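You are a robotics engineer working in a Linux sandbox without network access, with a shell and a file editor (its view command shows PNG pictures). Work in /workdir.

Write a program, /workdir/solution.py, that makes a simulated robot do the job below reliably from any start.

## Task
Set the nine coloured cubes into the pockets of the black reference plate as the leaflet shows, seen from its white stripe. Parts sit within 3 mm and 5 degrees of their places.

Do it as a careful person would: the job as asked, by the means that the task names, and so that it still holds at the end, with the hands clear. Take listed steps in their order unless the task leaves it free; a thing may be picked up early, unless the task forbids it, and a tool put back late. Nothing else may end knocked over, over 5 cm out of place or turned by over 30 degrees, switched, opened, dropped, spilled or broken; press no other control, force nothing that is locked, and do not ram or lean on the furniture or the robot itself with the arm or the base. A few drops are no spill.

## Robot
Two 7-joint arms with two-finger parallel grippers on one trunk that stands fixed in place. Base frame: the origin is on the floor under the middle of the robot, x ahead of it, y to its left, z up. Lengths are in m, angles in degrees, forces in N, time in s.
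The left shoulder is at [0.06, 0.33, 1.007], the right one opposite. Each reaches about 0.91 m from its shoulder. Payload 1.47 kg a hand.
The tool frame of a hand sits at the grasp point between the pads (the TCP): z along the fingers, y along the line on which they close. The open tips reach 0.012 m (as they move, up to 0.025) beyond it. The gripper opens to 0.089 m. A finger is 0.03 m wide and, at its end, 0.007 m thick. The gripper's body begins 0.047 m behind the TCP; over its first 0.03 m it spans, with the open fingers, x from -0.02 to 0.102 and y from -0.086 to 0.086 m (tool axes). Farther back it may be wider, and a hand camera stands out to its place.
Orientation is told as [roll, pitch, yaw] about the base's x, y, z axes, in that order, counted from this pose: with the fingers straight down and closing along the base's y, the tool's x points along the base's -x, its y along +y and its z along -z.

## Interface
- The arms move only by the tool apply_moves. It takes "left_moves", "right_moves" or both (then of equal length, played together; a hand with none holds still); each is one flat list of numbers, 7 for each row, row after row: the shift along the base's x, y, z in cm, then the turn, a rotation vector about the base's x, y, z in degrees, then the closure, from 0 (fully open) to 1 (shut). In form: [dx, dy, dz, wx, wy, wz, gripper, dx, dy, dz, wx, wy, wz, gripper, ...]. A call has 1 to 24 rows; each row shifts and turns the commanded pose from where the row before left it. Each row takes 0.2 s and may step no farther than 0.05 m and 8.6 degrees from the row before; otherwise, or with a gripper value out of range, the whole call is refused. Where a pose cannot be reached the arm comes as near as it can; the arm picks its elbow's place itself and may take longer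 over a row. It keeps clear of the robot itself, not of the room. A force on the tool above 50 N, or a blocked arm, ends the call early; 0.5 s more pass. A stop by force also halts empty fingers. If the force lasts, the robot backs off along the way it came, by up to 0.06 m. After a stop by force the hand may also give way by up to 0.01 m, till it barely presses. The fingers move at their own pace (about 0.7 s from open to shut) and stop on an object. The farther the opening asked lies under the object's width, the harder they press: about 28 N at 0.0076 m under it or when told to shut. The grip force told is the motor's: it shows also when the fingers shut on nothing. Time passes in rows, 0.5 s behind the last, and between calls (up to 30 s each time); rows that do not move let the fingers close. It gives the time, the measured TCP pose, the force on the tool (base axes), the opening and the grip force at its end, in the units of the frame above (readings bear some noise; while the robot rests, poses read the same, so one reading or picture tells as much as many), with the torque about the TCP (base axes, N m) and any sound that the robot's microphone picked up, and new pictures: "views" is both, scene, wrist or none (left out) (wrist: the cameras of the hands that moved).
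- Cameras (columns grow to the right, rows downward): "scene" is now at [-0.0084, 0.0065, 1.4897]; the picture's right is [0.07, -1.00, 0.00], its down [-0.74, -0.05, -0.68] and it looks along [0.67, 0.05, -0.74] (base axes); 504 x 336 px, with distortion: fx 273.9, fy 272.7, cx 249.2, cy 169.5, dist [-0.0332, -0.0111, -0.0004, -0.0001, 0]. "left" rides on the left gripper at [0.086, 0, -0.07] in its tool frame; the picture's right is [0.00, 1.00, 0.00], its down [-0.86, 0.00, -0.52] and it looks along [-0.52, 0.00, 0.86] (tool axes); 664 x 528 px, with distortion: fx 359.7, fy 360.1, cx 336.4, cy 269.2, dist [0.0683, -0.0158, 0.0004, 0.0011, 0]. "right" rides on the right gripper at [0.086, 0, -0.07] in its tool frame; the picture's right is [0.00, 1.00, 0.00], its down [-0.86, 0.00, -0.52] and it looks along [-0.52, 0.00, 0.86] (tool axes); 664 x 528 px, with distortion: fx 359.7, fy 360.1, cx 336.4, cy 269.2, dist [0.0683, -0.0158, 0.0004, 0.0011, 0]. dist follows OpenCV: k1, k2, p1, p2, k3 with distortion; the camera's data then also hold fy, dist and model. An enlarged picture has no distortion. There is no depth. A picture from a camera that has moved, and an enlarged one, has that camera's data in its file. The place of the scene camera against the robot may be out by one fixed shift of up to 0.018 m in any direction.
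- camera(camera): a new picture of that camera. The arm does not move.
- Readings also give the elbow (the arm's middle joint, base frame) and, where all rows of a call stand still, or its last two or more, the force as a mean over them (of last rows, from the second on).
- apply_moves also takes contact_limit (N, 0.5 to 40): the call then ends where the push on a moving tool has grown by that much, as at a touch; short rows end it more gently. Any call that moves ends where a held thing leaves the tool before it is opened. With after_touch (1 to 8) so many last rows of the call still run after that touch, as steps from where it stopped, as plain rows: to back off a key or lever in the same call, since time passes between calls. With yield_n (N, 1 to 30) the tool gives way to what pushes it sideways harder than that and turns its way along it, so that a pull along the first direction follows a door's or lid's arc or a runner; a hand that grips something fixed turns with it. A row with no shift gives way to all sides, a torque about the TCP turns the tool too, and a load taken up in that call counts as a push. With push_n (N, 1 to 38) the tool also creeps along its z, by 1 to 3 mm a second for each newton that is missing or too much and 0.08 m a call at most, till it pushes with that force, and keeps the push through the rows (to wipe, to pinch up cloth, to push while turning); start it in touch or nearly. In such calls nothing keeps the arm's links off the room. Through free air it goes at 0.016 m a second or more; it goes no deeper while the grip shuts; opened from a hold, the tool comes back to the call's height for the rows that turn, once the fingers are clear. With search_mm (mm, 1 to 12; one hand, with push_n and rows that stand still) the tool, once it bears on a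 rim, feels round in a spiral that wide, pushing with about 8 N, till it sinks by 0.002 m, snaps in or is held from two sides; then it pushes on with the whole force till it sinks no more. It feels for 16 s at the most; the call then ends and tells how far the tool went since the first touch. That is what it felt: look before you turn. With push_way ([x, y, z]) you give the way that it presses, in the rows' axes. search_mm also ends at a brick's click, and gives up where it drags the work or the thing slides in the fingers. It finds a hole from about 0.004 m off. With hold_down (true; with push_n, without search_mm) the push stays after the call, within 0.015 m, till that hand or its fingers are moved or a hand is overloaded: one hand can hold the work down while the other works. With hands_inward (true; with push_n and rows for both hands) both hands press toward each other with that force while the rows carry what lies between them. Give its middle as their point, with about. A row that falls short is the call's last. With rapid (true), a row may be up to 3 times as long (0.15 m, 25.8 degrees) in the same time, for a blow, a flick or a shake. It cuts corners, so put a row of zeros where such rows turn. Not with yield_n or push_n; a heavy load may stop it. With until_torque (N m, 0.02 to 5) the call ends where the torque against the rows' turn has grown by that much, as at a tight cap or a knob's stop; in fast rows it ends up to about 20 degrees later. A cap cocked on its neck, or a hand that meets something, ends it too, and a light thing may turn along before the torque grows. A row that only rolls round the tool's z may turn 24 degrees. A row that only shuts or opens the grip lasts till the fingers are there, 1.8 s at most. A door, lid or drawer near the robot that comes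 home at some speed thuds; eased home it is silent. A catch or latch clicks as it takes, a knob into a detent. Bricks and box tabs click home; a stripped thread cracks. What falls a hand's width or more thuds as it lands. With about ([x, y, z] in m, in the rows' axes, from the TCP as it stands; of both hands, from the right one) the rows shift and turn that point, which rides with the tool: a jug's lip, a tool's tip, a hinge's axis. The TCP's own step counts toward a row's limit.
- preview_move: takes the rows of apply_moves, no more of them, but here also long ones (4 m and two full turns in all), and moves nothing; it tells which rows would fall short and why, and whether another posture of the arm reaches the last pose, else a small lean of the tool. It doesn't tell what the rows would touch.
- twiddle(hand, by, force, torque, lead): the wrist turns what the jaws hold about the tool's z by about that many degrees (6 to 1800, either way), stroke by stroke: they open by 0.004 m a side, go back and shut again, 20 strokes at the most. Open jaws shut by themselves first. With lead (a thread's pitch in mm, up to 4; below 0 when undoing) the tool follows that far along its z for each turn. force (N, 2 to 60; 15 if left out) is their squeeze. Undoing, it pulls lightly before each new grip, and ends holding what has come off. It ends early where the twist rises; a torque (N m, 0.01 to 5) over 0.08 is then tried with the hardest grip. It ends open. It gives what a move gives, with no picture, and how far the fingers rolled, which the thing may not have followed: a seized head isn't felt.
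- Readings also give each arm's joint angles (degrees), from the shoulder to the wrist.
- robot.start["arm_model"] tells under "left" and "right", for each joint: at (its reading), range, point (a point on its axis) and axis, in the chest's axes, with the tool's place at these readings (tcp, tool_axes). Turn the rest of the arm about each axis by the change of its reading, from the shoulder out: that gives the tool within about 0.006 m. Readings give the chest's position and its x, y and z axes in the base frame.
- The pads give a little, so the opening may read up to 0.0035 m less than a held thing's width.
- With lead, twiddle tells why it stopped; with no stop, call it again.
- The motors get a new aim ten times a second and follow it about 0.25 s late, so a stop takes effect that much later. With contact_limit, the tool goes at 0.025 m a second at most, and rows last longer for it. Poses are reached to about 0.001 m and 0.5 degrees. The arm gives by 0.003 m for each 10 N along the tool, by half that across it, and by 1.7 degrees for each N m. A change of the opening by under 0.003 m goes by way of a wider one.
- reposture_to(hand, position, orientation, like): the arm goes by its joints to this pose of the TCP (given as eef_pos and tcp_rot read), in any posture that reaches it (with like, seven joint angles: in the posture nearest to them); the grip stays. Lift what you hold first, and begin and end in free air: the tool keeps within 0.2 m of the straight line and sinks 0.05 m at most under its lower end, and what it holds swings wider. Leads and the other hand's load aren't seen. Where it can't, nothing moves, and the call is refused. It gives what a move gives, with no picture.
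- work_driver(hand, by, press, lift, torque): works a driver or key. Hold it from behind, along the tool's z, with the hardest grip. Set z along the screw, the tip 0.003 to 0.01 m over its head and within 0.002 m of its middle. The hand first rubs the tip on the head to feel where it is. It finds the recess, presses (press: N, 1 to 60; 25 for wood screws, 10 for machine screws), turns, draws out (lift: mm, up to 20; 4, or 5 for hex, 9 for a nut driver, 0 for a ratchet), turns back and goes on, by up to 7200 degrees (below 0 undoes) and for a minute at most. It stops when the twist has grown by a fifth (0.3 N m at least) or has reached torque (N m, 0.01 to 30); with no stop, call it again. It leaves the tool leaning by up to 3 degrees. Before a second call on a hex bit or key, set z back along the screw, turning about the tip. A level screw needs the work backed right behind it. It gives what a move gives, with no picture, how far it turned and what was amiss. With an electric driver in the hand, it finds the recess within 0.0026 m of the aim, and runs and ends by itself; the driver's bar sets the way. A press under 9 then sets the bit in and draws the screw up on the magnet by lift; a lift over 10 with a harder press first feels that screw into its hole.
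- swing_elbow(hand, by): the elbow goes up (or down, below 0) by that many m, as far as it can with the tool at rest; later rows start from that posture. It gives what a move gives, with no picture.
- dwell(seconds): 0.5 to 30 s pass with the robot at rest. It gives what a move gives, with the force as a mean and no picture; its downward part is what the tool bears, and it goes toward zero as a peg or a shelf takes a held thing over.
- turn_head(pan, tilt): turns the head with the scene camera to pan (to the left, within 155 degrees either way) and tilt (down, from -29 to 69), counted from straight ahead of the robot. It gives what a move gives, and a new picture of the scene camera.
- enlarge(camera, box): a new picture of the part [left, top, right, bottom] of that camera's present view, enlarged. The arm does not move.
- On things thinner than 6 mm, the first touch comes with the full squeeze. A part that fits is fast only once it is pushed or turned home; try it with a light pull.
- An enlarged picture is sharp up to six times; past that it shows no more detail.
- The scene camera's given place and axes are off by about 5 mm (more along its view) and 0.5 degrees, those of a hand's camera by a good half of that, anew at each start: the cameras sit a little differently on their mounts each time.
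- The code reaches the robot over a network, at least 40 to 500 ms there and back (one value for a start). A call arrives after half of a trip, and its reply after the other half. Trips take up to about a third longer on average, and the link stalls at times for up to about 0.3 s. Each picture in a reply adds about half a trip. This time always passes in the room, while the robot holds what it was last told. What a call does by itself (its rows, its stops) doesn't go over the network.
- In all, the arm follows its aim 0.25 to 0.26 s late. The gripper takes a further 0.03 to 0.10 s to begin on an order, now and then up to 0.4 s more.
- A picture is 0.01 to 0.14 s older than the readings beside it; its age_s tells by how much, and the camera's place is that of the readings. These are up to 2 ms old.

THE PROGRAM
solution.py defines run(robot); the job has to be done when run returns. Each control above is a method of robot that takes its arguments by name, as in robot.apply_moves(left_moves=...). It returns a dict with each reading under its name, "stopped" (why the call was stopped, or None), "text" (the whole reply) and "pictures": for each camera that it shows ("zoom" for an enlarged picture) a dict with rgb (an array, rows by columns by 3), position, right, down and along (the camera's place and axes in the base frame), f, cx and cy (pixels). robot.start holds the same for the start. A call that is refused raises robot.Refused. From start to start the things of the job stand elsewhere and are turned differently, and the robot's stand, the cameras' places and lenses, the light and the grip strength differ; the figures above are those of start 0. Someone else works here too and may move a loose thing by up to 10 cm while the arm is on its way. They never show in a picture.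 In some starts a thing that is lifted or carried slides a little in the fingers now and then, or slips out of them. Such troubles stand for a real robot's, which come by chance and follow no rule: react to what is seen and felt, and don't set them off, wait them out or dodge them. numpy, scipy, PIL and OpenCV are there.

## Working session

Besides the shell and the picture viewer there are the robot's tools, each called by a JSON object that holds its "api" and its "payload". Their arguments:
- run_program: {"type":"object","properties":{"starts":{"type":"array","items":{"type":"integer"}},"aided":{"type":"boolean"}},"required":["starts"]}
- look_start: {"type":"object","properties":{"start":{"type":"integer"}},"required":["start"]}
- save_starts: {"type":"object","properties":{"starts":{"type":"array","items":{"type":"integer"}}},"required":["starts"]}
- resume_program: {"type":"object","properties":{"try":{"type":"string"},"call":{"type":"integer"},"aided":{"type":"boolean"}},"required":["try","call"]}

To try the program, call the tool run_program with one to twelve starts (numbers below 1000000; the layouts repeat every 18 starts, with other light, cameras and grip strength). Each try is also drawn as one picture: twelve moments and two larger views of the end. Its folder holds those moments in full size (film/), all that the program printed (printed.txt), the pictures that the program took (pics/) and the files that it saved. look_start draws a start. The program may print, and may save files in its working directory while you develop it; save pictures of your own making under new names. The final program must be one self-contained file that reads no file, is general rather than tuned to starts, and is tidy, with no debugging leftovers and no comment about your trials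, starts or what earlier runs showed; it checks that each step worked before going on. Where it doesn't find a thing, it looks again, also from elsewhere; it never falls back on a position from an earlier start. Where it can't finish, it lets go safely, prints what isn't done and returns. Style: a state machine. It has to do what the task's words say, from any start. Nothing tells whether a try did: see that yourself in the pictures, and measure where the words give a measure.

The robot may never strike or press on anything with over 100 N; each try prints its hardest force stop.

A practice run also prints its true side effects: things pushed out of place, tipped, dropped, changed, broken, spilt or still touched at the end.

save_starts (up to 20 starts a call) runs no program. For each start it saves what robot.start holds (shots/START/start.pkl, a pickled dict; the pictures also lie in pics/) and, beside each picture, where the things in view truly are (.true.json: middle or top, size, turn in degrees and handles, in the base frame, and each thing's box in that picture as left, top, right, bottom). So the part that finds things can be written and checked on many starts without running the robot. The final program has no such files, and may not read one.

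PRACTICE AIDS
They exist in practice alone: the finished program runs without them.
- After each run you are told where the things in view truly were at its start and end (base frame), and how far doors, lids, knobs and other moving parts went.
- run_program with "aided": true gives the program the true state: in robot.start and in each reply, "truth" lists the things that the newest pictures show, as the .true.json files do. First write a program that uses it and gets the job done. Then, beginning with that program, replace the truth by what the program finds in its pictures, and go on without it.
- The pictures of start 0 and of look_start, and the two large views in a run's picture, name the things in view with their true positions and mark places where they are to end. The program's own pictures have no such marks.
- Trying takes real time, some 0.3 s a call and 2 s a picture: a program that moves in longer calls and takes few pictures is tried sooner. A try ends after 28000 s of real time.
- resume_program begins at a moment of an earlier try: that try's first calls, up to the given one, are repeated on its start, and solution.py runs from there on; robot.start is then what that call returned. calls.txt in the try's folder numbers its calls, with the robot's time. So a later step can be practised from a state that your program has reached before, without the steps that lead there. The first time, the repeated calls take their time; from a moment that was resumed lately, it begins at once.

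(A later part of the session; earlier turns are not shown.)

```bash
cd /workdir && cat dev/p1_vision.py
```

```text
"""Sets the nine coloured cubes into the reference plate as the leaflet shows.

The head camera reads the leaflet and finds the plate and the cubes; the hand
cameras measure them from close by, by fitting their outlines to the edges in
the picture.  A cube that the hand at the plate cannot reach is first brought
nearer by the other hand.  The job itself is the state machine in class Job.
Lengths are in metres and angles in degrees.
"""
import copy
import enum
import itertools
from dataclasses import dataclass, replace
from functools import cached_property, lru_cache

import cv2
import numpy as np
from scipy.optimize import linear_sum_assignment
from scipy.spatial.transform import Rotation

# ---------------------------------------------------------------- the things

CUBE = 0.030
CUBE_ROUNDING = 0.001
PLATE_HALF = (0.0745, 0.0805)       # plate frame: origin on top, stripe toward -y
PLATE_HEIGHT = 0.0185
STRIPE = (-0.0606, 0.0606, -0.0788, -0.0652)
POCKET_PITCH = 0.047
POCKET_SHIFT = 0.006
POCKET_DEPTH = 0.0105
POCKETS = [(row, column) for row in (0, 1, 2) for column in (2, 1, 0)]    # in the leaflet's order
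TRAY_FLOOR = 0.004
SHEET_SIZE = (0.422, 0.303)         # sheet frame: origin at its foot, y up the sheet
SHEET_LEAN = 30.0
PANEL_PITCH = 0.0303                # of the squares in the leaflet's view from above

# Shares of red and green, and brightness, with the bench top taken as white.
COLOURS = {
    "red": (0.67, 0.16, 1.0), "orange": (0.60, 0.30, 1.2), "yellow": (0.50, 0.43, 1.2),
    "green": (0.18, 0.57, 0.7), "blue": (0.15, 0.26, 0.85), "purple": (0.37, 0.17, 0.85),
    "pink": (0.44, 0.25, 1.2), "brown": (0.48, 0.31, 0.55), "white": (0.345, 0.333, 1.2),
}
SHARES = {name: np.array([r, g, 1 - r - g], np.float32) for name, (r, g, _) in COLOURS.items()}
GAMMA = 1.7                         # edges are unbiased in light, not in picture values

UP = np.array([0.0, 0.0, 1.0])
SIGNS = np.array(list(itertools.product((-1.0, 1.0), repeat=3)))


# ------------------------------------------------------------------ geometry

def rotation_matrix(vector):
    return cv2.Rodrigues(np.radians(np.asarray(vector, float)))[0]


def rotation_vector(matrix):
    return Rotation.from_matrix(matrix).as_rotvec(degrees=True)


def turn(axis, degrees):
    return rotation_matrix([degrees * (name == axis) for name in "xyz"])


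def wrap(angle, period=360.0):
    return (angle + period / 2) % period - period / 2


def unit(vectors):
    return vectors / np.maximum(np.linalg.norm(vectors, axis=-1, keepdims=True), 1e-12)


def level_distance(a, b):
    return np.linalg.norm(np.asarray(a)[..., :2] - np.asarray(b)[..., :2], axis=-1)


class Pose:
    def __init__(self, p=(0.0, 0.0, 0.0), axes=None):
        self.p = np.array(p, float)
        self.axes = np.eye(3) if axes is None else np.array(axes, float)

    def __matmul__(self, other):
        return Pose(self.place(other.p), self.axes @ other.axes)

    def inverse(self):
        return Pose(-self.p @ self.axes, self.axes.T)

    def place(self, local):
        return np.asarray(local) @ self.axes.T + self.p

    def local(self, points):
        return (np.asarray(points) - self.p) @ self.axes

    def shifted(self, shift):
        return Pose(self.p + shift, self.axes)

    def raised(self, height):
        return self.shifted(UP * height)

    def levelled(self):
        return Pose(self.p, turn("z", self.yaw))

    def stood_up(self):
        """The same cube, with its most upright axis named z."""
        first = int(np.argmax(np.abs(self.axes[2])))
        z = self.axes[:, first] * np.sign(self.axes[2, first])
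        y = min((self.axes[:, k] for k in range(3) if k != first), key=lambda a: abs(a[2]))
        return Pose(self.p, np.column_stack([np.cross(y, z), y, z]))

    @property
    def yaw(self):
        return np.degrees(np.arctan2(-self.axes[0, 1], self.axes[1, 1]))

    @property
    def tilt(self):
        return np.degrees(np.arccos(min(1.0, abs(self.axes[2, 2]))))


def angle_between(a, b):
    return np.linalg.norm(rotation_vector(a.axes @ b.axes.T))


def box_distance(pose, half, points):
    over = np.abs(pose.local(points)) - half
    return np.linalg.norm(np.maximum(over, 0), axis=-1) + np.minimum(over.max(axis=-1), 0)


def box_corners(low, high):
    return np.where(SIGNS < 0, low, high)


def cube_corners(cube):
    return cube.place(SIGNS * CUBE / 2)


def seat(plate, pocket):
    """The pose of a cube that sits in a pocket (row from the far side, column from the left)."""
    row, column = pocket
    return plate @ Pose([(column - 1) * POCKET_PITCH, (1 - row) * POCKET_PITCH + POCKET_SHIFT,
                         CUBE / 2 - POCKET_DEPTH])


def sits_at(cube, place, tolerance):
    return (np.linalg.norm(cube.p - place.p) < tolerance and cube.tilt < 4
            and abs(wrap(cube.yaw - place.yaw, 90)) < 4)


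def beyond_plate(plate, points):
    """How far points lie outside the plate, seen from above."""
    return (np.abs(plate.local(points)[..., :2]) - PLATE_HALF).max(axis=-1)


def beyond_foot(sheet, points):
    """How far points lie behind the line on which the leaflet stands, and how far beside it."""
    local = sheet.levelled().local(points)
    return local[..., 1], np.abs(local[..., 0]) - SHEET_SIZE[0] / 2


def fingertip(width):
    """How far the fingers reach beyond the TCP at an opening."""
    return 0.025 - 3.2 * max(0.0, width - 0.026) ** 2


def finger_solids(width):
    """Convex solids in the tool frame that enclose the fingers and their links."""
    tip, inner = fingertip(width), width / 2
    pad = box_corners([-0.012, inner - 0.001, tip - 0.038], [0.012, inner + 0.009, tip + 0.002])
    joint = box_corners([-0.014, inner, tip - 0.050], [0.014, inner + 0.021, tip - 0.036])
    shank = box_corners([-0.012, inner, tip - 0.020], [0.012, inner + 0.013, tip - 0.015])
    knuckle = box_corners([-0.019, inner - 0.004, -0.065], [0.019, inner + 0.044, -0.050])
    solids = [pad, np.vstack([shank, joint]), np.vstack([joint, knuckle])]
    return solids + [solid * (1, -1, 1) for solid in solids]


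# ------------------------------------------------------------------ pictures

class View:
    """A picture with its camera; correction moves the camera from its given place to its true one."""

    def __init__(self, picture, correction):
        self.rgb = np.asarray(picture["rgb"], np.float32)
        left, _, right = np.linalg.svd(np.array([picture[k] for k in ("right", "down", "along")]).T)
        self.pose = correction @ Pose(picture["position"], left @ right)
        self.focal = np.array([picture["f"], picture.get("fy", picture["f"])])
        self.centre = np.array([picture["cx"], picture["cy"]])
        self.lens = np.array(picture.get("dist", np.zeros(5)), float)
        self.size = np.array(self.rgb.shape[1::-1])
        self.open = np.ones(self.rgb.shape[:2], np.float32)
        self._contrasts, self._matches, self._evidence = {}, {}, {}

    def project(self, points):
        local = self.pose.local(points)
        depth = np.maximum(local[..., 2], 1e-3)
        x, y = local[..., 0] / depth, local[..., 1] / depth
        k1, k2, p1, p2, k3 = self.lens
        r = np.minimum(x * x + y * y, 1.8)
        gain = 1 + r * (k1 + r * (k2 + r * k3)) + 2 * np.clip(p1 * y + p2 * x, -0.01, 0.01)
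        return np.stack([x * gain + p2 * r, y * gain + p1 * r], axis=-1) * self.focal + self.centre

    def at_height(self, pixels, height):
        """Where the rays through pixels meet a level plane."""
        plain = (np.asarray(pixels, float).reshape(-1, 1, 2) - self.centre) / self.focal
        plain = cv2.undistortPoints(plain, np.eye(3), self.lens).reshape(-1, 2)
        rays = np.column_stack([plain, np.ones(len(plain))]) @ self.pose.axes.T
        return self.pose.p + rays * ((height - self.pose.p[2]) / rays[:, 2:])

    @staticmethod
    def sample(image, pixels):
        pixels = np.clip(pixels, -9999, 9999).astype(np.float32)
        return cv2.remap(image, pixels[..., 0], pixels[..., 1], cv2.INTER_LINEAR)

    def pixel_size(self, point):
        return self.pose.local(point)[2] / self.focal[0]

    def covering(self, solids):
        """A mask of the picture's open parts, less those behind some convex solids."""
        mask = self.open.copy()
        for corners in solids:
            pixels = np.clip(self.project(corners), -9999, 9999)
            cv2.fillConvexPoly(mask, cv2.convexHull(np.rint(pixels).astype(np.int32)), 0.0)
        return mask

    @cached_property
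    def smooth(self):
        return cv2.GaussianBlur(self.rgb, (0, 0), 0.8)

    @cached_property
    def white(self):
        """The colour of the bench top."""
        pixels = self.smooth[::4, ::4].reshape(-1, 3)
        most, least = pixels.max(axis=1), pixels.min(axis=1)
        pale = (least > 0.55 * most) & (most > 0.6 * np.percentile(most, 90))
        bluish = pale & (pixels[:, 2] > 1.12 * pixels[:, 0]) & (most < 250)
        cast = np.median(pixels[bluish], axis=0) if bluish.mean() > 0.03 else np.array([0.85, 1, 1.08])
        level = np.median(pixels[pale, 1]) if pale.any() else 200.0
        return (cast / cast[1] * level).astype(np.float32)

    @cached_property
    def balanced(self):
        return (self.smooth + 1) / self.white

    @cached_property
    def warmth(self):
        return np.log(self.balanced[..., 0] / self.balanced[..., 2])

    @cached_property
    def darkness(self):
        return np.clip(-np.log(self.balanced.max(axis=2)) / np.log(3.0), 0, 1).astype(np.float32)

    @cached_property
    def colourless(self):
        """A mask of the picture's parts that are clear of the coloured cubes."""
        most, least = self.balanced.max(axis=2), self.balanced.min(axis=2)
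        coloured = cv2.morphologyEx(np.uint8((most - least > 0.12) & (least < 0.68 * most)), cv2.MORPH_OPEN,
                                    np.ones((3, 3)))
        return 1 - cv2.dilate(coloured, np.ones((3, 3))).astype(np.float32)

    def contrasts(self, gamma):
        """Channels in which a step of hue counts for more than one of shade."""
        if gamma not in self._contrasts:
            red, green, blue = np.moveaxis(cv2.GaussianBlur((self.rgb / self.white) ** gamma, (0, 0), 0.8), -1, 0)
            self._contrasts[gamma] = np.dstack([red - blue, green - (red + blue) / 2, (red + green + blue) / 12])
        return self._contrasts[gamma]

    @cached_property
    def _colour_distances(self):
        return colour_distances(self.balanced)

    def match(self, colour):
        """High where the picture has a cube's colour; white is told from the bench by its warmth."""
        if colour not in self._matches:
            index = list(COLOURS).index(colour)
            own = self._colour_distances[index]
            other = np.delete(self._colour_distances, index, axis=0).min(axis=0)
            value = np.clip(0.5 + (other - own) / 0.05, 0, 1) * np.clip((0.15 - own) / 0.04, 0, 1)
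            value *= np.clip((self.balanced.max(axis=2) / COLOURS[colour][2] - 0.22) / 0.12, 0, 1)
            if colour == "white":
                value *= np.clip(0.4 + self.warmth / 0.18, 0.1, 1.4)
            self._matches[colour] = value.astype(np.float32)
        return self._matches[colour]

    def evidence(self, colour):
        """Like match, but it takes in the faces that a sheen or a shadow has washed out."""
        if colour == "white":
            return self.match(colour)
        if colour not in self._evidence:
            tint, wanted = shares(self.balanced) - 1 / 3, SHARES[colour] - 1 / 3
            value = (np.clip((unit(tint) @ unit(wanted) - 0.88) / 0.05, 0, 1)
                     * np.clip((tint @ wanted / (wanted @ wanted) - 0.2) / 0.15, 0, 1)
                     * np.clip((self.balanced.max(axis=2) / COLOURS[colour][2] - 0.17) / 0.1, 0, 1))
            self._evidence[colour] = np.maximum(self.match(colour), 0.65 * value).astype(np.float32)
        return self._evidence[colour]


def shares(colours):
    return colours / colours.sum(axis=-1, keepdims=True)


def colour_distances(balanced):
    seen = shares(balanced)
    return np.stack([np.linalg.norm(seen - wanted, axis=-1) for wanted in SHARES.values()])


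class Map:
    """A grid of points on a level plane, for looking at pictures from above."""

    def __init__(self, low, high, height, step):
        self.step = step
        x, y = np.meshgrid(np.arange(low[0], high[0], step), np.arange(low[1], high[1], step))
        self.points = np.stack([x, y, np.full_like(x, height)], axis=-1)

    def peaks(self, response, least, spacing, count):
        size = int(spacing / self.step) | 1
        tops = (response >= cv2.dilate(response, np.ones((size, size)))) & (response > least)
        found = []
        for point in self.points[tops][np.argsort(-response[tops])]:
            if all(level_distance(point, other) > spacing / 2 for other in found):
                found.append(point)
            if len(found) == count:
                break
        return found


def bench_map(height, step):
    return Map((0.25, -0.70), (0.95, 0.70), height, step)


# ------------------------------------------------------------ fitting outlines

def edge_samples(start, end, away, eye, count, rounding=0.0, ridge=False):
    """Rows of a point on an edge, the way across it as the eye sees it, and 1 if it lies within the outline."""
    points = start + np.linspace(0, 1, count + 2)[1:-1, None] * (end - start)
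    across = unit(np.cross(end - start, start - eye))
    across = across * np.sign(across @ away)
    return np.hstack([points + rounding * across, np.tile([*across, ridge], (count, 1))])


def box_outline(low, high, rounding, eye, spacing, least_facing=0.0):
    """The silhouette of a box; edges of faces that are seen too much edge-on are left out."""
    low, high = np.array(low) + rounding, np.array(high) - rounding
    bounds = {-1: low, 1: high}
    samples = []
    for along, a, b in ((0, 1, 2), (1, 0, 2), (2, 0, 1)):
        for sign_a, sign_b in itertools.product((-1, 1), repeat=2):
            start, away = low.copy(), np.zeros(3)
            start[a], start[b] = bounds[sign_a][a], bounds[sign_b][b]
            away[a], away[b] = sign_a, sign_b
            facing = (away * unit(eye - start))[[a, b]]
            if facing.min() < 0 and facing.max() > least_facing:
                end = start.copy()
                end[along] = high[along]
                count = max(2, int((high[along] - low[along]) / spacing))
                samples.append(edge_samples(start, end, away, eye, count, rounding))
    return np.vstack(samples) if samples else np.zeros((0, 7))


def rectangle_outline(x0, x1, y0, y1, eye, spacing, outward=1):
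    corners = np.array([[x0, y0, 0], [x1, y0, 0], [x1, y1, 0], [x0, y1, 0]])
    return np.vstack([
        edge_samples(a, b, np.cross(b - a, UP) * outward, eye, max(4, int(np.linalg.norm(b - a) / spacing)))
        for a, b in zip(corners, np.roll(corners, -1, axis=0))])


def cube_outline(eye):
    return box_outline([-CUBE / 2] * 3, [CUBE / 2] * 3, CUBE_ROUNDING, eye, 0.0028)
< truncated lines 364-414 >
...], axis=2),
                        (profile[:, 2:-6] - profile[:, 6:-2]) * (1 - 0.4 * (offsets[4:-4] / reach) ** 2))
    rows = np.arange(len(points))
    best = np.argmax(strength * fits, axis=1)
    inside = (best > 0) & (best < strength.shape[1] - 1)
    best = np.clip(best, 1, strength.shape[1] - 2)
    before, at, after = (strength[rows, best + k] for k in (-1, 0, 1))
    found = visible & inside & fits[rows, best] & (at >= before) & (at >= after)
    fraction = 0.5 * (before - after) / np.minimum(before - 2 * at + after, -1e-6)
    return offsets[4:-4][best] + np.clip(fraction, -1, 1) * step, found, visible


def fit_outline(view, evidence, outline, start, slack, reaches, mask=None, frame=None):
    """Moves a model from `start` till its outline lies on the picture's edges.

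    slack tells how freely it may shift and turn along the axes of `frame`, and
    reaches how far edges are sought in each round.
    """
    mask = view.open if mask is None else mask
    frame = np.eye(3) if frame is None else frame
    stiffness = np.diag(1 / np.square(slack))
    pixel = view.pixel_size(start.p)
    tolerance = max(0.9 * pixel, 0.0005)
    pose, support, seen = start, 0.0, 0.0
    rounds = [(r, False, 1.0) for r in reaches] + [(2.5 * tolerance, True, g) for g in (1.0, 1.0, GAMMA)]
    for reach, fine, gamma in rounds:
        samples = outline(pose.local(view.pose.p))
        if len(samples) < 8 or view.pose.local(pose.p)[2] < 0.04:
            return Fit(start, 0.0, 0.0)
        points, across = pose.place(samples[:, :3]), samples[:, 3:6] @ pose.axes.T
        ridges = samples[:, 6] > 0
        offsets, found, visible = edge_offsets(view, evidence, mask, points, across, ridges, reach, fine, gamma)
        if found.sum() < 8:
            return Fit(start, 0.0, visible.mean())
        levers = np.radians(np.cross(points - pose.p, across))
        jacobian, offsets = np.hstack([across @ frame, levers @ frame])[found], offsets[found]
        drift = np.concatenate([(pose.p - start.p) @ frame, rotation_vector(pose.axes @ start.axes.T) @ frame])
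        scale = tolerance / 2 if fine else max(reach / 4, tolerance)
        change = np.zeros(6)
        for widen in (3, 2, 1, 1):
            weights = 2 / (1 + ((offsets - jacobian @ change) / (scale * widen)) ** 2) ** 2 / scale ** 2
            change = np.linalg.solve(jacobian.T @ (jacobian * weights[:, None]) + stiffness,
                                     jacobian.T @ (offsets * weights) - stiffness @ drift)
        pose = Pose(pose.p + frame @ change[:3], rotation_matrix(frame @ change[3:]) @ pose.axes)
        if fine:
            support = max(support, np.sum(np.abs(offsets - jacobian @ change) < tolerance) / visible.sum())
            seen = visible.mean()
    return Fit(pose, support, seen)


def best_of(fits):
    return max(fits, key=lambda fit: fit.merit, default=Fit(Pose(), 0.0, 0.0))


# Edges of a wide open finger as its hand's camera sees them: start, end and the way out.
FINGER_EDGES = np.array([
    [(-0.011, 0.0432, -0.022), (-0.011, 0.0434, 0.008), (-1, -1, 0)],
    [(-0.008, 0.0462, 0.0125), (0.008, 0.0462, 0.0125), (0, -1, 1)],
    [(0.011, 0.0485, 0.0148), (0.011, 0.0530, 0.0148), (1, 0, 1)],
    [(0.011, 0.0557, -0.002), (0.011, 0.0557, 0.012), (1, 1, 0)]])


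def fingers_outline(eye):
    return np.vstack([edge_samples(*(edge * (1, side, 1)), eye, count)
                      for side in (1, -1) for edge, count in zip(FINGER_EDGES, (12, 8, 4, 8))])


def find_mount(view, tool):
    """The correction, in the tool's frame, that puts the open fingers where the picture has them."""
    fit = fit_outline(view, view.darkness, fingers_outline, tool, [0.004, 0.004, 0.005, 0.25, 0.25, 0.25],
                      [0.008, 0.005, 0.003, 0.0015], frame=tool.axes)
    return Fit(fit.pose.inverse() @ tool, fit.support, fit.seen)


# --------------------------------------------------------------- the leaflet

def find_sheet(view):
    """The pose of the leaflet: the largest patch of warm white paper."""
    paper = ((view.warmth > 0.09) & (view.balanced.min(axis=2) > 0.55)).astype(np.uint8)
    paper = cv2.morphologyEx(paper, cv2.MORPH_CLOSE, np.ones((3, 3)))
    contours, _ = cv2.findContours(paper, cv2.RETR_EXTERNAL, cv2.CHAIN_APPROX_SIMPLE)
    fits = []
    for contour in sorted(contours, key=cv2.contourArea, reverse=True)[:3]:
        size = int(np.sqrt(cv2.contourArea(contour)) / 4) | 1
        if size < 9:
            continue
        filled = cv2.drawContours(np.zeros_like(paper), [contour], 0, 1, -1)
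        filled = cv2.morphologyEx(filled, cv2.MORPH_CLOSE, np.ones((size // 3 | 1,) * 2))
        core = np.argwhere(cv2.morphologyEx(filled, cv2.MORPH_OPEN, np.ones((size, size))))[:, ::-1]
        if len(core) == 0:
            continue
        evidence = cv2.GaussianBlur(filled.astype(np.float32), (0, 0), 1.0)
        for down, up_sheet in ((2, 0.0), (-2, SHEET_SIZE[1])):
            corners = [core[np.argmax(core @ (side, down))] for side in (-1, 1)]
            rays = view.at_height(corners, view.pose.p[2] - 1) - view.pose.p
            left, right = view.pose.p + rays * SHEET_SIZE[0] / max(level_distance(*rays), 0.01)
            yaw = np.degrees(np.arctan2(right[1] - left[1], right[0] - left[0]))
            edge = Pose((left + right) / 2, turn("z", yaw) @ turn("x", 90 - SHEET_LEAN))
            fits.append(fit_outline(view, evidence, sheet_outline, edge @ Pose([0, -up_sheet, 0]),
                                    [0.05, 0.05, 0.03, 1, 1, 10], [0.04, 0.025, 0.012, 0.006]))
    best = best_of(fits)
    return best.pose if best.merit > 0.5 else None


def read_pattern(view, sheet):
    """The colour of each pocket in the leaflet's view from above, or None."""
    step, (width, height) = 0.001, SHEET_SIZE
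    x, y = np.meshgrid(np.arange(-width / 2, width / 2, step), np.arange(height, 0, -step))
    page = view.sample(view.balanced, view.project(sheet.place(np.stack([x, y, 0 * x], axis=-1))))
    page = np.maximum(page, 1e-3)
    ink = np.clip(2 - page.max(axis=2) / 0.3, 0, 1) * (page.min(axis=2) > 0.55 * page.max(axis=2))

    pitch = PANEL_PITCH / step
    u, v = np.meshgrid(np.arange(-2 * pitch, 2 * pitch), np.arange(-1.8 * pitch, 2.1 * pitch))
    u, v = u / pitch, v / pitch
    panel = (np.abs(u) < 1.58) & (v > -1.58) & (v < 1.84)
    squares = np.maximum(np.abs(u - np.clip(np.rint(u), -1, 1)), np.abs(v - np.clip(np.rint(v), -1, 1))) < 0.35
    stripe = (np.abs(u) < 1.29) & (v > 1.51) & (v < 1.80)
    template = (panel & ~squares & ~stripe).astype(np.float32)
    _, score, _, corner = cv2.minMaxLoc(cv2.matchTemplate(ink.astype(np.float32), template, cv2.TM_CCOEFF_NORMED))
    if score < 0.5:
        return None

    swatches = []
    for row, column in POCKETS:
        i, j = int(corner[1] + (row + 0.8) * pitch), int(corner[0] + (column + 1) * pitch)
        swatches.append(np.median(page[i - 5:i + 6, j - 5:j + 6].reshape(-1, 3), axis=0))
    distances = colour_distances(np.array(swatches)).T
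    places, colours = linear_sum_assignment(distances)
    if distances[places, colours].max() > 0.14:
        return None
    return {POCKETS[p]: list(COLOURS)[c] for p, c in zip(places, colours)}


# ----------------------------------------------------------------- the plate

PLATE_FREE = [0.02, 0.02, 0.02, 1.0, 1.0, 5.0]
PLATE_ON_BENCH = [0.005, 0.005, 0.001, 0.3, 0.3, 3.0]


def plate_template(yaw, step):
    """Weights that reward a dark frame with a light stripe in light surroundings."""
    span = np.arange(-42, 43) * step
    x, y = np.moveaxis(np.stack(np.meshgrid(span, span), axis=-1) @ turn("z", yaw)[:2, :2], -1, 0)
    outside = np.maximum(np.abs(x) - PLATE_HALF[0], np.abs(y) - PLATE_HALF[1])
    stripe = (np.abs(x) < STRIPE[1]) & (y > STRIPE[2]) & (y < STRIPE[3])
    pockets = np.maximum(np.abs(wrap(x, POCKET_PITCH)), np.abs(wrap(y - POCKET_SHIFT, POCKET_PITCH))) < CUBE / 2
    frame, around = (outside < 0) & ~stripe & ~pockets, (outside > 0.003) & (outside < 0.02)
    return (frame / frame.sum() - 0.6 * around / around.sum() - 0.4 * stripe / stripe.sum()).astype(np.float32)


def find_plate(view, bench, slack):
    mask = view.open * view.colourless
    top = bench_map(bench + PLATE_HEIGHT, 0.003)
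    pixels = view.project(top.points)
    dark = (view.sample(view.darkness, pixels) - 0.5) * view.sample(mask, pixels)
    guesses = []
    for yaw in range(0, 360, 6):
        _, score, _, (j, i) = cv2.minMaxLoc(cv2.filter2D(dark, -1, plate_template(yaw, top.step)))
        guesses.append((score, yaw, top.points[i, j]))
    guesses.sort(key=lambda guess: -guess[0])
    best = best_of(fit_outline(view, view.darkness, plate_outline, Pose(point, turn("z", yaw)), slack,
                               [0.012, 0.008, 0.004, 0.002], mask) for _, yaw, point in guesses[:6])
    return best.pose if best.support > 0.7 and best.seen > 0.35 else None


def track_plate(view, plate):
    """The plate, if it is still about where it was."""
    fit = fit_outline(view, view.darkness, plate_outline, plate, PLATE_ON_BENCH, [0.008, 0.004, 0.002],
                      view.open * view.colourless)
    return fit.pose if fit.support > 0.7 and fit.seen > 0.15 else None


# ----------------------------------------------------------------- the cubes

def cube_candidates(view, colour, top, pixels, allowed):
    """Places on a map where a patch of the colour has about a cube's size."""
    known = view.sample(view.open, pixels)
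    value = view.sample(view.match(colour), pixels) * known

    def mean_within(width):
        size = (int(width / top.step) | 1,) * 2
        return cv2.blur(value, size) / np.maximum(cv2.blur(known, size), 0.5)

    response = 0.5 * (mean_within(0.024) + mean_within(0.038)) - mean_within(0.085)
    return top.peaks(response * allowed * known, 0.13, 0.03, 4 if colour == "white" else 2)


def fit_cube(view, colour, start, slack, reaches, outline=cube_outline, **options):
    """An outline fit that counts only as far as the face toward the camera has the colour."""
    fit = fit_outline(view, view.evidence(colour), outline, start, slack, reaches, **options)
    if fit.support > 0:
        facing = unit(fit.pose.local(view.pose.p))
        spread = np.array(list(itertools.product((-0.008, 0, 0.008), (-0.008, 0, 0.008), (0, 0.008))))
        pixels = view.project(fit.pose.place(spread + facing * 0.008)[None])
        weights = view.sample(options.get("mask", view.open), pixels)
        purity = np.sum(view.sample(view.match(colour), pixels) * weights) / max(weights.sum(), 1.0)
        fit.support *= min(1.0, purity / 0.6)
    return fit


def fit_upright_cube(view, colour, point, bench, height_slack):
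    """A cube that stands level somewhere on the ray through a point."""
    eye = view.pose.p
    slack = [0.02, 0.02, height_slack, 0.4, 0.4, 60]
    best = best_of([])
    for floor in (TRAY_FLOOR / 2, PLATE_HEIGHT, CUBE + PLATE_HEIGHT - POCKET_DEPTH):
        centre = eye + (point - eye) * (bench + floor + CUBE / 2 - eye[2]) / (point[2] - eye[2])
        fit = best_of(fit_cube(view, colour, Pose(centre, turn("z", yaw)), slack, [0.009, 0.006, 0.004, 0.002])
                      for yaw in (0, 30, 60))
        if fit.merit > best.merit + 0.1:
            best = fit
        if best.merit > 0.85:
            break
    return best


def fit_tilted_cube(view, colour, centre, bench):
    slack = [0.01, 0.01, 0.01, 25, 25, 60]
    starts = (Pose(centre, turn("z", way) @ turn("x", 25) @ turn("z", spin))
              for way in range(0, 360, 45) for spin in (0, 45))
    fits = (fit_cube(view, colour, start, slack, [0.008, 0.005, 0.003, 0.002]) for start in starts)
    return best_of(fit for fit in fits if cube_corners(fit.pose)[:, 2].min() > bench - 0.004)


def fit_seated_cube(view, colour, place):
    """The cube in a pocket; no support if it does not sit right there."""
    fit = fit_cube(view, colour, place, [0.002, 0.002, 0.001, 1, 1, 2], [0.003], seated_outline)
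    return fit if sits_at(fit.pose, place, 0.0025 + view.pixel_size(place.p)) else Fit(place, 0.0, fit.seen)


def fit_held_cube(view, colour, tool, expected):
    """The cube between the pads, where it can only have slid and swung in their plane."""
    slack = [0.005, 0.0007, 0.003, 0.7, 10, 0.7]
    best = best_of([])
    for swing in (0, -15, 15, -30, 30):
        start = tool @ Pose(expected.p, turn("y", swing) @ expected.axes)
        fit = fit_cube(view, colour, start, slack, [0.008, 0.004, 0.002], held_outline,
                       mask=np.ones_like(view.open), frame=tool.axes)
        best = fit if fit.support > best.support + 0.03 else best
        if best.support > 0.9:
            break
    return best


def find_cubes(view, colours, bench, sheet, plate, height_slack, thorough=(), ruled_out=()):
    """The best fit of each colour's cube; those named in `thorough` may also lie tilted."""
    top = bench_map(bench + CUBE / 2 + TRAY_FLOOR, 0.002)
    pixels = view.project(top.points)
    behind, beside = beyond_foot(sheet, top.points)
    on_bench = ((behind < np.where(beside > 0.02, 0.08, 0.01))
                & (level_distance(top.points, view.pose.p) < 2.2 * (view.pose.p[2] - bench)))
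    found = {}
    for colour in colours:
        allowed = on_bench.copy()
        for point in (point for name, point in ruled_out if name == colour):
            allowed &= level_distance(top.points, point) > CUBE
        best = best_of([])
        for point in cube_candidates(view, colour, top, pixels, allowed):
            fit = best_of([])
            if beyond_plate(plate, point) < 0:
                places = sorted((seat(plate, p) for p in POCKETS), key=lambda s: level_distance(s.p, point))
                fit = best_of(fit_seated_cube(view, colour, place) for place in places[:2])
            if fit.support < 0.7:
                fit = best_of([fit, fit_upright_cube(view, colour, point, bench, height_slack)])
            if colour in thorough and fit.support < 0.85:
                tilted = fit_tilted_cube(view, colour, fit.pose.p if fit.support else point, bench)
                fit = tilted if tilted.merit > fit.merit + 0.12 else fit
            best = best_of([best, fit])
            if best.merit > 0.85:
                break
        found[colour] = Fit(best.pose.stood_up(), best.support, best.seen)
    return found


def flat_places(view, bench):
    """Points of the bench top or the tray floor, with the distance from each to the nearest edge."""
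    top = bench_map(bench + TRAY_FLOOR / 2, 0.002)
    pixels = view.project(top.points)
    shade = cv2.GaussianBlur(np.log(np.maximum(view.sample(view.balanced, pixels), 0.02)), (0, 0), 1.0)
    slope = np.hypot(*np.gradient(shade, axis=(0, 1))).max(axis=2)
    flat = (slope < 0.035) & (shade.min(axis=2) > np.log(0.4))
    room = cv2.distanceTransform(flat.astype(np.uint8), cv2.DIST_L2, 5) * top.step
    return top.points[::4, ::4].reshape(-1, 3), room[::4, ::4].ravel()
```

```bash
cd /workdir && sed -n 360,418p dev/p1_vision.py; cat dev/common.py
```

```text
def cube_outline(eye):
    return box_outline([-CUBE / 2] * 3, [CUBE / 2] * 3, CUBE_ROUNDING, eye, 0.0028)


def seated_outline(eye):
    samples = cube_outline(eye)
    return samples[samples[:, 2] > POCKET_DEPTH - CUBE / 2 + 0.001]


def held_outline(eye):
    """What the pads leave clear of a cube whose x faces the camera, and the ridge that shows its swing."""
    samples = cube_outline(eye)
    clear = (np.abs(samples[:, 1]) < 0.0135) | (samples[:, 0] > 0.0125)
    ends = np.array([(CUBE / 2 - CUBE_ROUNDING, y, -CUBE / 2) for y in (-0.012, 0.012)])
    return np.vstack([samples[clear], edge_samples(*ends, UP, eye, 8, ridge=True)])


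def plate_outline(eye):
    x, y = PLATE_HALF
    return np.vstack([box_outline([-x, -y, -PLATE_HEIGHT], [x, y, 0], 0.0, eye, 0.005, 0.3),
                      rectangle_outline(*STRIPE, eye, 0.005, outward=-1)])


def sheet_outline(eye):
    width, height = SHEET_SIZE
    return rectangle_outline(-width / 2, width / 2, 0, height, eye, 0.015)


@dataclass
class Fit:
    pose: Pose
    support: float      # share of the visible outline that lies on edges
    seen: float         # share of the outline that is visible

    @property
    def merit(self):
        return self.support * min(1.0, 0.35 + self.seen)


def edge_offsets(view, evidence, mask, points, across, ridges, reach, fine, gamma):
    """How far along `across` the nearest fitting edge lies; also which points are visible."""
    pixel = view.pixel_size(points.mean(axis=0))
    step = max(pixel / 2, reach / 10)
    half = int(np.ceil(reach / step)) + 4
    offsets = np.arange(-half, half + 1) * step
    pixels = view.project(points[:, None] + across[:, None] * offsets[:, None])
    visible = view.sample(mask, pixels)[:, half - 4:half + 5].min(axis=1) > 0.9
    profile, contrasts = view.sample(evidence, pixels), view.sample(view.contrasts(gamma), pixels)
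    inner, outer = profile[:, :-8], profile[:, 8:]
    within = np.minimum(inner, outer) > 0.6
    glare = view.sample(view.smooth, pixels)[:, 8:].min(axis=2) > 235
    fits = np.where(ridges[:, None], within, (inner - outer > 0.22) | (within & glare))
    strength = np.where(ridges[:, None] | fine, np.linalg.norm(contrasts[:, 2:-6] - contrasts[:, 6:-2], axis=2),
                        (profile[:, 2:-6] - profile[:, 6:-2]) * (1 - 0.4 * (offsets[4:-4] / reach) ** 2))
    rows = np.arange(len(points))
    best = np.argmax(strength * fits, axis=1)
    inside = (best > 0) & (best < strength.shape[1] - 1)
import sys,pickle,time; sys.path.insert(0,'dev')
from p1_vision import *
np.set_printoptions(precision=1,suppress=True,linewidth=200)
def tool(d,h): return Pose(d[h+'_eef_pos'],Rotation.from_euler('xyz',d[h+'_tcp_rot'],degrees=True).as_matrix()@np.diag([-1.,1,-1]))
def truth(d):
    out={}
    for t in d['truth']:
        n=t['name']
        if n=='reference plate': out['plate']=Pose(np.array(t['centre'])+[0,0,.0095],turn('z',t['yaw']))
        elif n.endswith('cube') or n.split()[0] in COLOURS: out[n.split()[0]]=Pose(t['centre'],turn('z',t['yaw']))
    return out
def truth(d):
    T=d['truth']
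    pl=[Pose(np.array(t['centre'])+[0,0,.0095],turn('z',t['yaw'])) for t in T if t['name']=='reference plate']
    return (pl[0] if pl else None),[Pose(t['centre'],turn('z',t['yaw'])) for t in T if t['name']=='reference cube']
def handview(d,h,mount=Pose()):
    T=tool(d,h); v=View(d['pictures'][h],T@mount@T.inverse())
    v.open=v.covering(T.place(s) for s in finger_solids(d[h+'_width'])); v.open[-12:]=0
    return v
def draw(v,pose,outline,evidence,size=300,r=0.035,mask=None):
    c=v.project(pose.p); k=size/(2*r/v.pixel_size(pose.p))
    M=np.array([[k,0,size/2-k*c[0]],[0,k,size/2-k*c[1]]])
    im=cv2.warpAffine(np.clip(v.rgb,0,255).astype(np.uint8)[:,:,::-1].copy(),M,(size,size),flags=cv2.INTER_CUBIC)
    ev=cv2.cvtColor(cv2.warpAffine(np.clip(evidence*180,0,255).astype(np.uint8),M,(size,size)),cv2.COLOR_GRAY2BGR)
    s=outline(pose.local(v.pose.p)); P=pose.place(s[:,:3]); A=s[:,3:6]@pose.axes.T
    tol=max(0.9*v.pixel_size(pose.p),0.0005)
    off,found,vis=edge_offsets(v,evidence,v.open if mask is None else mask,P,A,s[:,6]>0,2.5*tol,True,1.0)
    for p,o,f,w in zip(v.project(P),off,found,vis):
        q=M@np.r_[p,1]; col=(128,128,128) if not w else (0,0,255) if not f else (0,255,0) if abs(o)<tol else (0,200,255)
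        for t in (im,ev): cv2.circle(t,(int(round(q[0])),int(round(q[1]))),1,col,-1)
    return np.vstack([im,ev])
def sheet_of(ims,cols,path='dev/t.png'):
    ims=list(ims)
    while len(ims)%cols: ims.append(np.zeros_like(ims[0]))
    cv2.imwrite(path,np.vstack([np.hstack(ims[i:i+cols]) for i in range(0,len(ims),cols)]))
```

```bash
cd /workdir && cat runs/007_start1/printed.txt | cut -c1-330; ls runs/007_start1/pics | tail -30
```

```text
[6 12s 0.1c] prepare>READ_LEAFLET left mount p [-0.55  1.5   2.8 ] r [-0.167 -0.054 -0.089] right mount p [0.52 0.84 1.18] r [-0.064  0.081 -0.068]
[8 14s 0.1c] read_leaflet>MEASURE_PLATE (668.9 148.8 834.4 y-92.0 t59.9) purple white green yellow blue orange brown red pink
[12 19s 1.1c] measure_plate>SURVEY plate (531.3 325.1 868.3 y-117.5 t0.0) bench 0.8498 head [-8.4 -4.4 23.9] sheet (660.5 144.4 858.4 y-92.0 t59.9)
[16 24s 1.2c] survey>CHOOSE re(498 -65 865) or(430 67 865) ye(585 178 866) gr(576 -130 869) bl(544 -202 868) pu(591 37 867) pi(514 -147 867) br(571 100 868) wh(503 144 866)
[18 24s 0.0c] choose>APPROACH purple left (0, 0.0, 0.046) pick (590.9 37.3 893.4 y29.9 t0.0) tw59 drop (556.7 258.9 898.7 y62.5 t0.0) tw71 spot False cost 0.4
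[21 33s 0.7c] approach>GRASP (589.0 41.8 869.0 y-60.4 t0.2) (0, 0.0, 0.046)
[24 39s 0.0c] grasp>CARRY off [ 0.4  1.2 -0.2] w30.3
[27 44s 0.5c] carry>ALIGN held [ 1.2 -0.4 25.5] [0.  0.  0.2] off [-0.6 -2.3 49.7]
[32 50s 0.4c] align>INSERT held [ 1.2 -0.4 25.7] [0.  0.  0.4] off [ 0.5 -0.3 14.5] plate (531.4 325.3 869.2 y-117.6 t0.0)
[33 54s 0.0c] insert>RELEASE held [ 1.2 -0.4 25.7] [0.  0.  0.4] off [ 0.5 -0.7 -0.6]
[36 58s 0.2c] release>SURVEY 
[40 63s 1.1c] survey>CHOOSE re(498 -65 865) or(430 67 865) ye(584 177 866) gr(576 -130 869) bl(544 -203 868) pi(513 -147 867) br(571 100 868) wh(504 144 866)
[42 63s 0.0c] choose>APPROACH white left (0, 0.0, 0.046) pick (503.6 143.6 891.7 y-4.3 t0.0) tw18 drop (578.4 301.1 899.2 y62.4 t0.0) tw66 spot False cost 0.3
[45 70s 0.4c] approach>GRASP (504.5 146.8 865.1 y-94.8 t0.1) (0, 0.0, 0.046)
[48 77s 0.0c] grasp>CARRY off [-0.4  0.3  0.1] w30.2
[51 82s 0.4c] carry>ALIGN held [-0.8 -0.  29.2] [0. 0. 0.] off [ 0.9  3.  48.1]
[56 89s 0.3c] align>INSERT held [-0.4 -0.1 28.8] [0.  0.  0.2] off [ 0.2  0.1 14.7] plate (531.2 324.9 869.7 y-117.7 t0.0)
[57 92s 0.0c] insert>RELEASE held [-0.4 -0.1 28.8] [0.  0.  0.2] off [ 0.4  0.5 -0.1]
[60 96s 0.1c] release>SURVEY 
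[64 101s 0.9c] survey>CHOOSE re(497 -65 866) or(430 67 865) ye(585 178 866) gr(576 -130 869) bl(544 -203 868) pi(514 -148 867) br(571 100 869)
[66 101s 0.0c] choose>APPROACH green left (7, 0.0, 0.046) pick (573.5 -131.2 895.9 y25.4 t7.0) tw67 drop (598.5 339.4 900.7 y62.4 t7.0) tw61 spot False cost 1.4
[69 110s 0.5c] approach>GRASP (578.4 -123.6 865.5 y25.3 t0.1) (7, 0.0, 0.046)
[72 116s 0.0c] grasp>CARRY off [ 1.   0.9 -0.3] w30.3
[75 123s 0.3c] carry>ALIGN held [ 1.6  0.  27.1] [-0.   7.   0.2] off [ 0.2 -0.2 50.4]
[82 131s 0.6c] align>INSERT held [ 1.1 -0.1 27. ] [-0.   7.   0.4] off [ 0.3 -0.1 14.4] plate (531.0 324.6 869.7 y-117.6 t0.0)
[83 134s 0.0c] insert>RELEASE held [ 1.1 -0.1 27. ] [-0.   7.   0.4] off [ 0.8  0.3 -0.6]
[86 138s 0.2c] release>SURVEY 
[90 143s 1.0c] survey>CHOOSE re(498 -65 865) or(430 67 865) ye(585 178 866) bl(544 -203 868) pi(514 -147 866) br(571 100 869)
[92 143s 0.0c] choose>APPROACH yellow left (0, 0.0, 0.046) pick (584.9 177.7 891.6 y8.9 t0.0) tw25 drop (514.7 280.5 899.7 y62.4 t0.0) tw69 spot False cost 0.8
[95 151s 0.4c] approach>GRASP (585.0 180.1 865.2 y8.1 t0.1) (0, 0.0, 0.046)
The fingers did not get hold of the yellow cube.
[99 159s 0.0c] grasp>SURVEY off [ 0.6 -0.4 -0.5] w45.6
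[104 166s 1.1c] survey>CHOOSE re(498 -65 865) or(430 67 865) ye(626 247 866) bl(544 -203 868) pi(514 -147 867) br(571 100 869)
[106 166s 0.0c] choose>APPROACH yellow left (0, 0.0, 0.046) pick (626.4 247.5 892.0 y6.2 t0.0) tw15 drop (515.3 283.0 898.7 y62.4 t0.0) tw68 spot False cost 0.9
[108 172s 0.4c] approach>GRASP (626.2 249.3 865.6 y-83.2 t0.2) (0, 0.0, 0.046)
[111 179s 0.0c] grasp>CARRY off [-0.   0.1  0. ] w29.9
[114 184s 0.3c] carry>ALIGN held [-1.  -0.2 25.5] [ 0.  0. -0.] off [ 0.5  2.5 53.9]
The plate is not under the hand.
[117 188s 0.6c] align>CARRY held [-1.  -0.2 25.7] [ 0.   0.  -0.2] off [ 0.2  0.  13.6] plate (531.8 325.8 868.5 y-117.6 t0.0)
[120 192s 0.3c] carry>ALIGN held [-0.9 -0.  25.9] [ 0.   0.  -0.1] off [-1.1 -0.6 52.1]
[125 198s 0.4c] align>INSERT held [-1.2 -0.3 26.1] [ 0.   0.  -0.1] off [ 0.  -0.5 14.6] plate (532.2 327.0 868.4 y-117.5 t0.0)
[126 202s 0.0c] insert>RELEASE held [-1.2 -0.3 26.1] [ 0.   0.  -0.1] off [-0.3 -0.4  0.5]
[129 206s 0.2c] release>SURVEY 
[133 211s 1.2c] survey>CHOOSE re(498 -65 865) or(430 67 866) bl(544 -203 868) pi(514 -148 866) br(571 100 869)
[135 211s 0.0c] choose>APPROACH blue left (14, 0.0, 0.046) pick (539.3 -199.3 895.9 y-32.3 t14.0) tw16 drop (534.4 317.5 901.0 y62.4 t14.0) tw64 spot False cost 2.1
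[138 221s 0.4c] approach>GRASP (545.6 -194.9 865.5 y-122.8 t0.1) (14, 0.0, 0.046)
[141 227s 0.0c] grasp>CARRY off [ 0.2 -0.2  0.6] w29.8
[144 234s 0.3c] carry>ALIGN held [ 0.6 -0.1 29.8] [ 0.1 14.  -0.6] off [ 0.2 -1.3 49.2]
[153 244s 0.9c] align>INSERT held [ 0.5 -0.4 29.5] [ 0.1 14.  -1.1] off [-0.6 -0.7 14.3] plate (531.8 326.5 868.9 y-117.6 t0.0)
[154 248s 0.0c] insert>RELEASE held [ 0.5 -0.4 29.5] [ 0.1 14.  -1.1] off [-0.4 -1.1 -0.2]
[157 251s 0.2c] release>SURVEY 
[161 256s 1.0c] survey>CHOOSE re(498 -65 865) or(430 67 865) pi(514 -148 866) br(571 100 869)
[163 256s 0.0c] choose>APPROACH orange left (0, 0.0, 0.046) pick (430.2 66.9 891.4 y1.5 t0.0) tw37 drop (558.7 365.0 898.9 y62.5 t0.0) tw59 spot False cost 0.8
[166 264s 0.4c] approach>GRASP (431.6 71.0 865.0 y-89.6 t0.2) (0, 0.0, 0.046)
[169 271s 0.0c] grasp>CARRY off [ 0.  -0.4 -0.1] w30.3
[172 277s 0.3c] carry>ALIGN held [ 0.2 -0.1 26.6] [ 0.   0.  -0.1] off [ 1.   0.9 50.2]
[177 283s 0.4c] align>INSERT held [-0.8 -0.1 26.8] [ 0.   0.  -0.3] off [-0.1 -0.1 14.1] plate (531.6 325.8 868.7 y-117.6 t0.0)
[178 286s 0.0c] insert>RELEASE held [-0.8 -0.1 26.8] [ 0.   0.  -0.3] off [-0.1  0.4  0.3]
[181 290s 0.2c] release>SURVEY 
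[185 295s 0.9c] survey>CHOOSE re(498 -65 865) pi(514 -148 866) br(571 100 869)
[187 295s 0.0c] choose>APPROACH brown left (0, 0.0, 0.046) pick (571.0 100.1 894.7 y10.8 t0.0) tw35 drop (473.3 302.0 899.2 y62.4 t0.0) tw66 spot False cost 0.8
[190 302s 0.3c] approach>GRASP (570.4 103.7 869.3 y10.9 t0.2) (0, 0.0, 0.046)
[193 309s 0.0c] grasp>CARRY off [-0.6 -0.5  0.4] w30.1
The brown cube cannot go into its pocket from here.
[196 314s 0.6c] carry>DIVERT held [-1.2 -0.3 28.9] [ 0.  0. -0.] off [-0.4  1.4 52.6]
Traceback (most recent call last):
  File "solution.py", line 1549, in run
    Job(_Spy(robot)).run()
    ~~~~~~~~~~~~~~~~~~~~^^
  File "solution.py", line 1118, in run
    state = getattr(self, state.name.lower())()
  File "solution.py", line 1525, in g
    t = _time.process_time(); nxt = f(self); e = self.errand; w = self.world; o = ''
                                    ~^^^^^^
  File "solution.py", line 1459, in divert
    self.errand = self.world.to_spot([replace(errand, cost=0.0)], onward=False)
                  ~~~~~~~~~~~~~~~~~~^^^^^^^^^^^^^^^^^^^^^^^^^^^^^^^^^^^^^^^^^^^
  File "solution.py", line 1013, in to_spot
    for (point, room), yaw in itertools.product(self.free_spots(colour), range(0, 90, 15)):
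                                                ~~~~~~~~~~~~~~~^^^^^^^^
  File "solution.py", line 993, in free_spots
    hull = cv2.convexHull(np.array(self.ground, np.float32)[:, :2])
cv2.error: OpenCV(4.12.0) /io/opencv/modules/imgproc/src/convhull.cpp:143: error: (-215:Assertion failed) total >= 0 && (depth == CV_32F || depth == CV_32S) in function 'convexHull'

179_left.json
179_left.png
181_left.json
181_left.png
183_left.json
183_left.png
188_left.json
188_left.png
191_zoom.json
191_zoom.png
192_zoom.json
192_zoom.png
198_left.json
198_left.png
204_left.json
204_left.png
208_left.json
208_left.png
210_left.json
210_left.png
214_left.json
214_left.png
218_zoom.json
218_zoom.png
219_zoom.json
219_zoom.png
224_left.json
224_left.png
231_left.json
231_left.png
```

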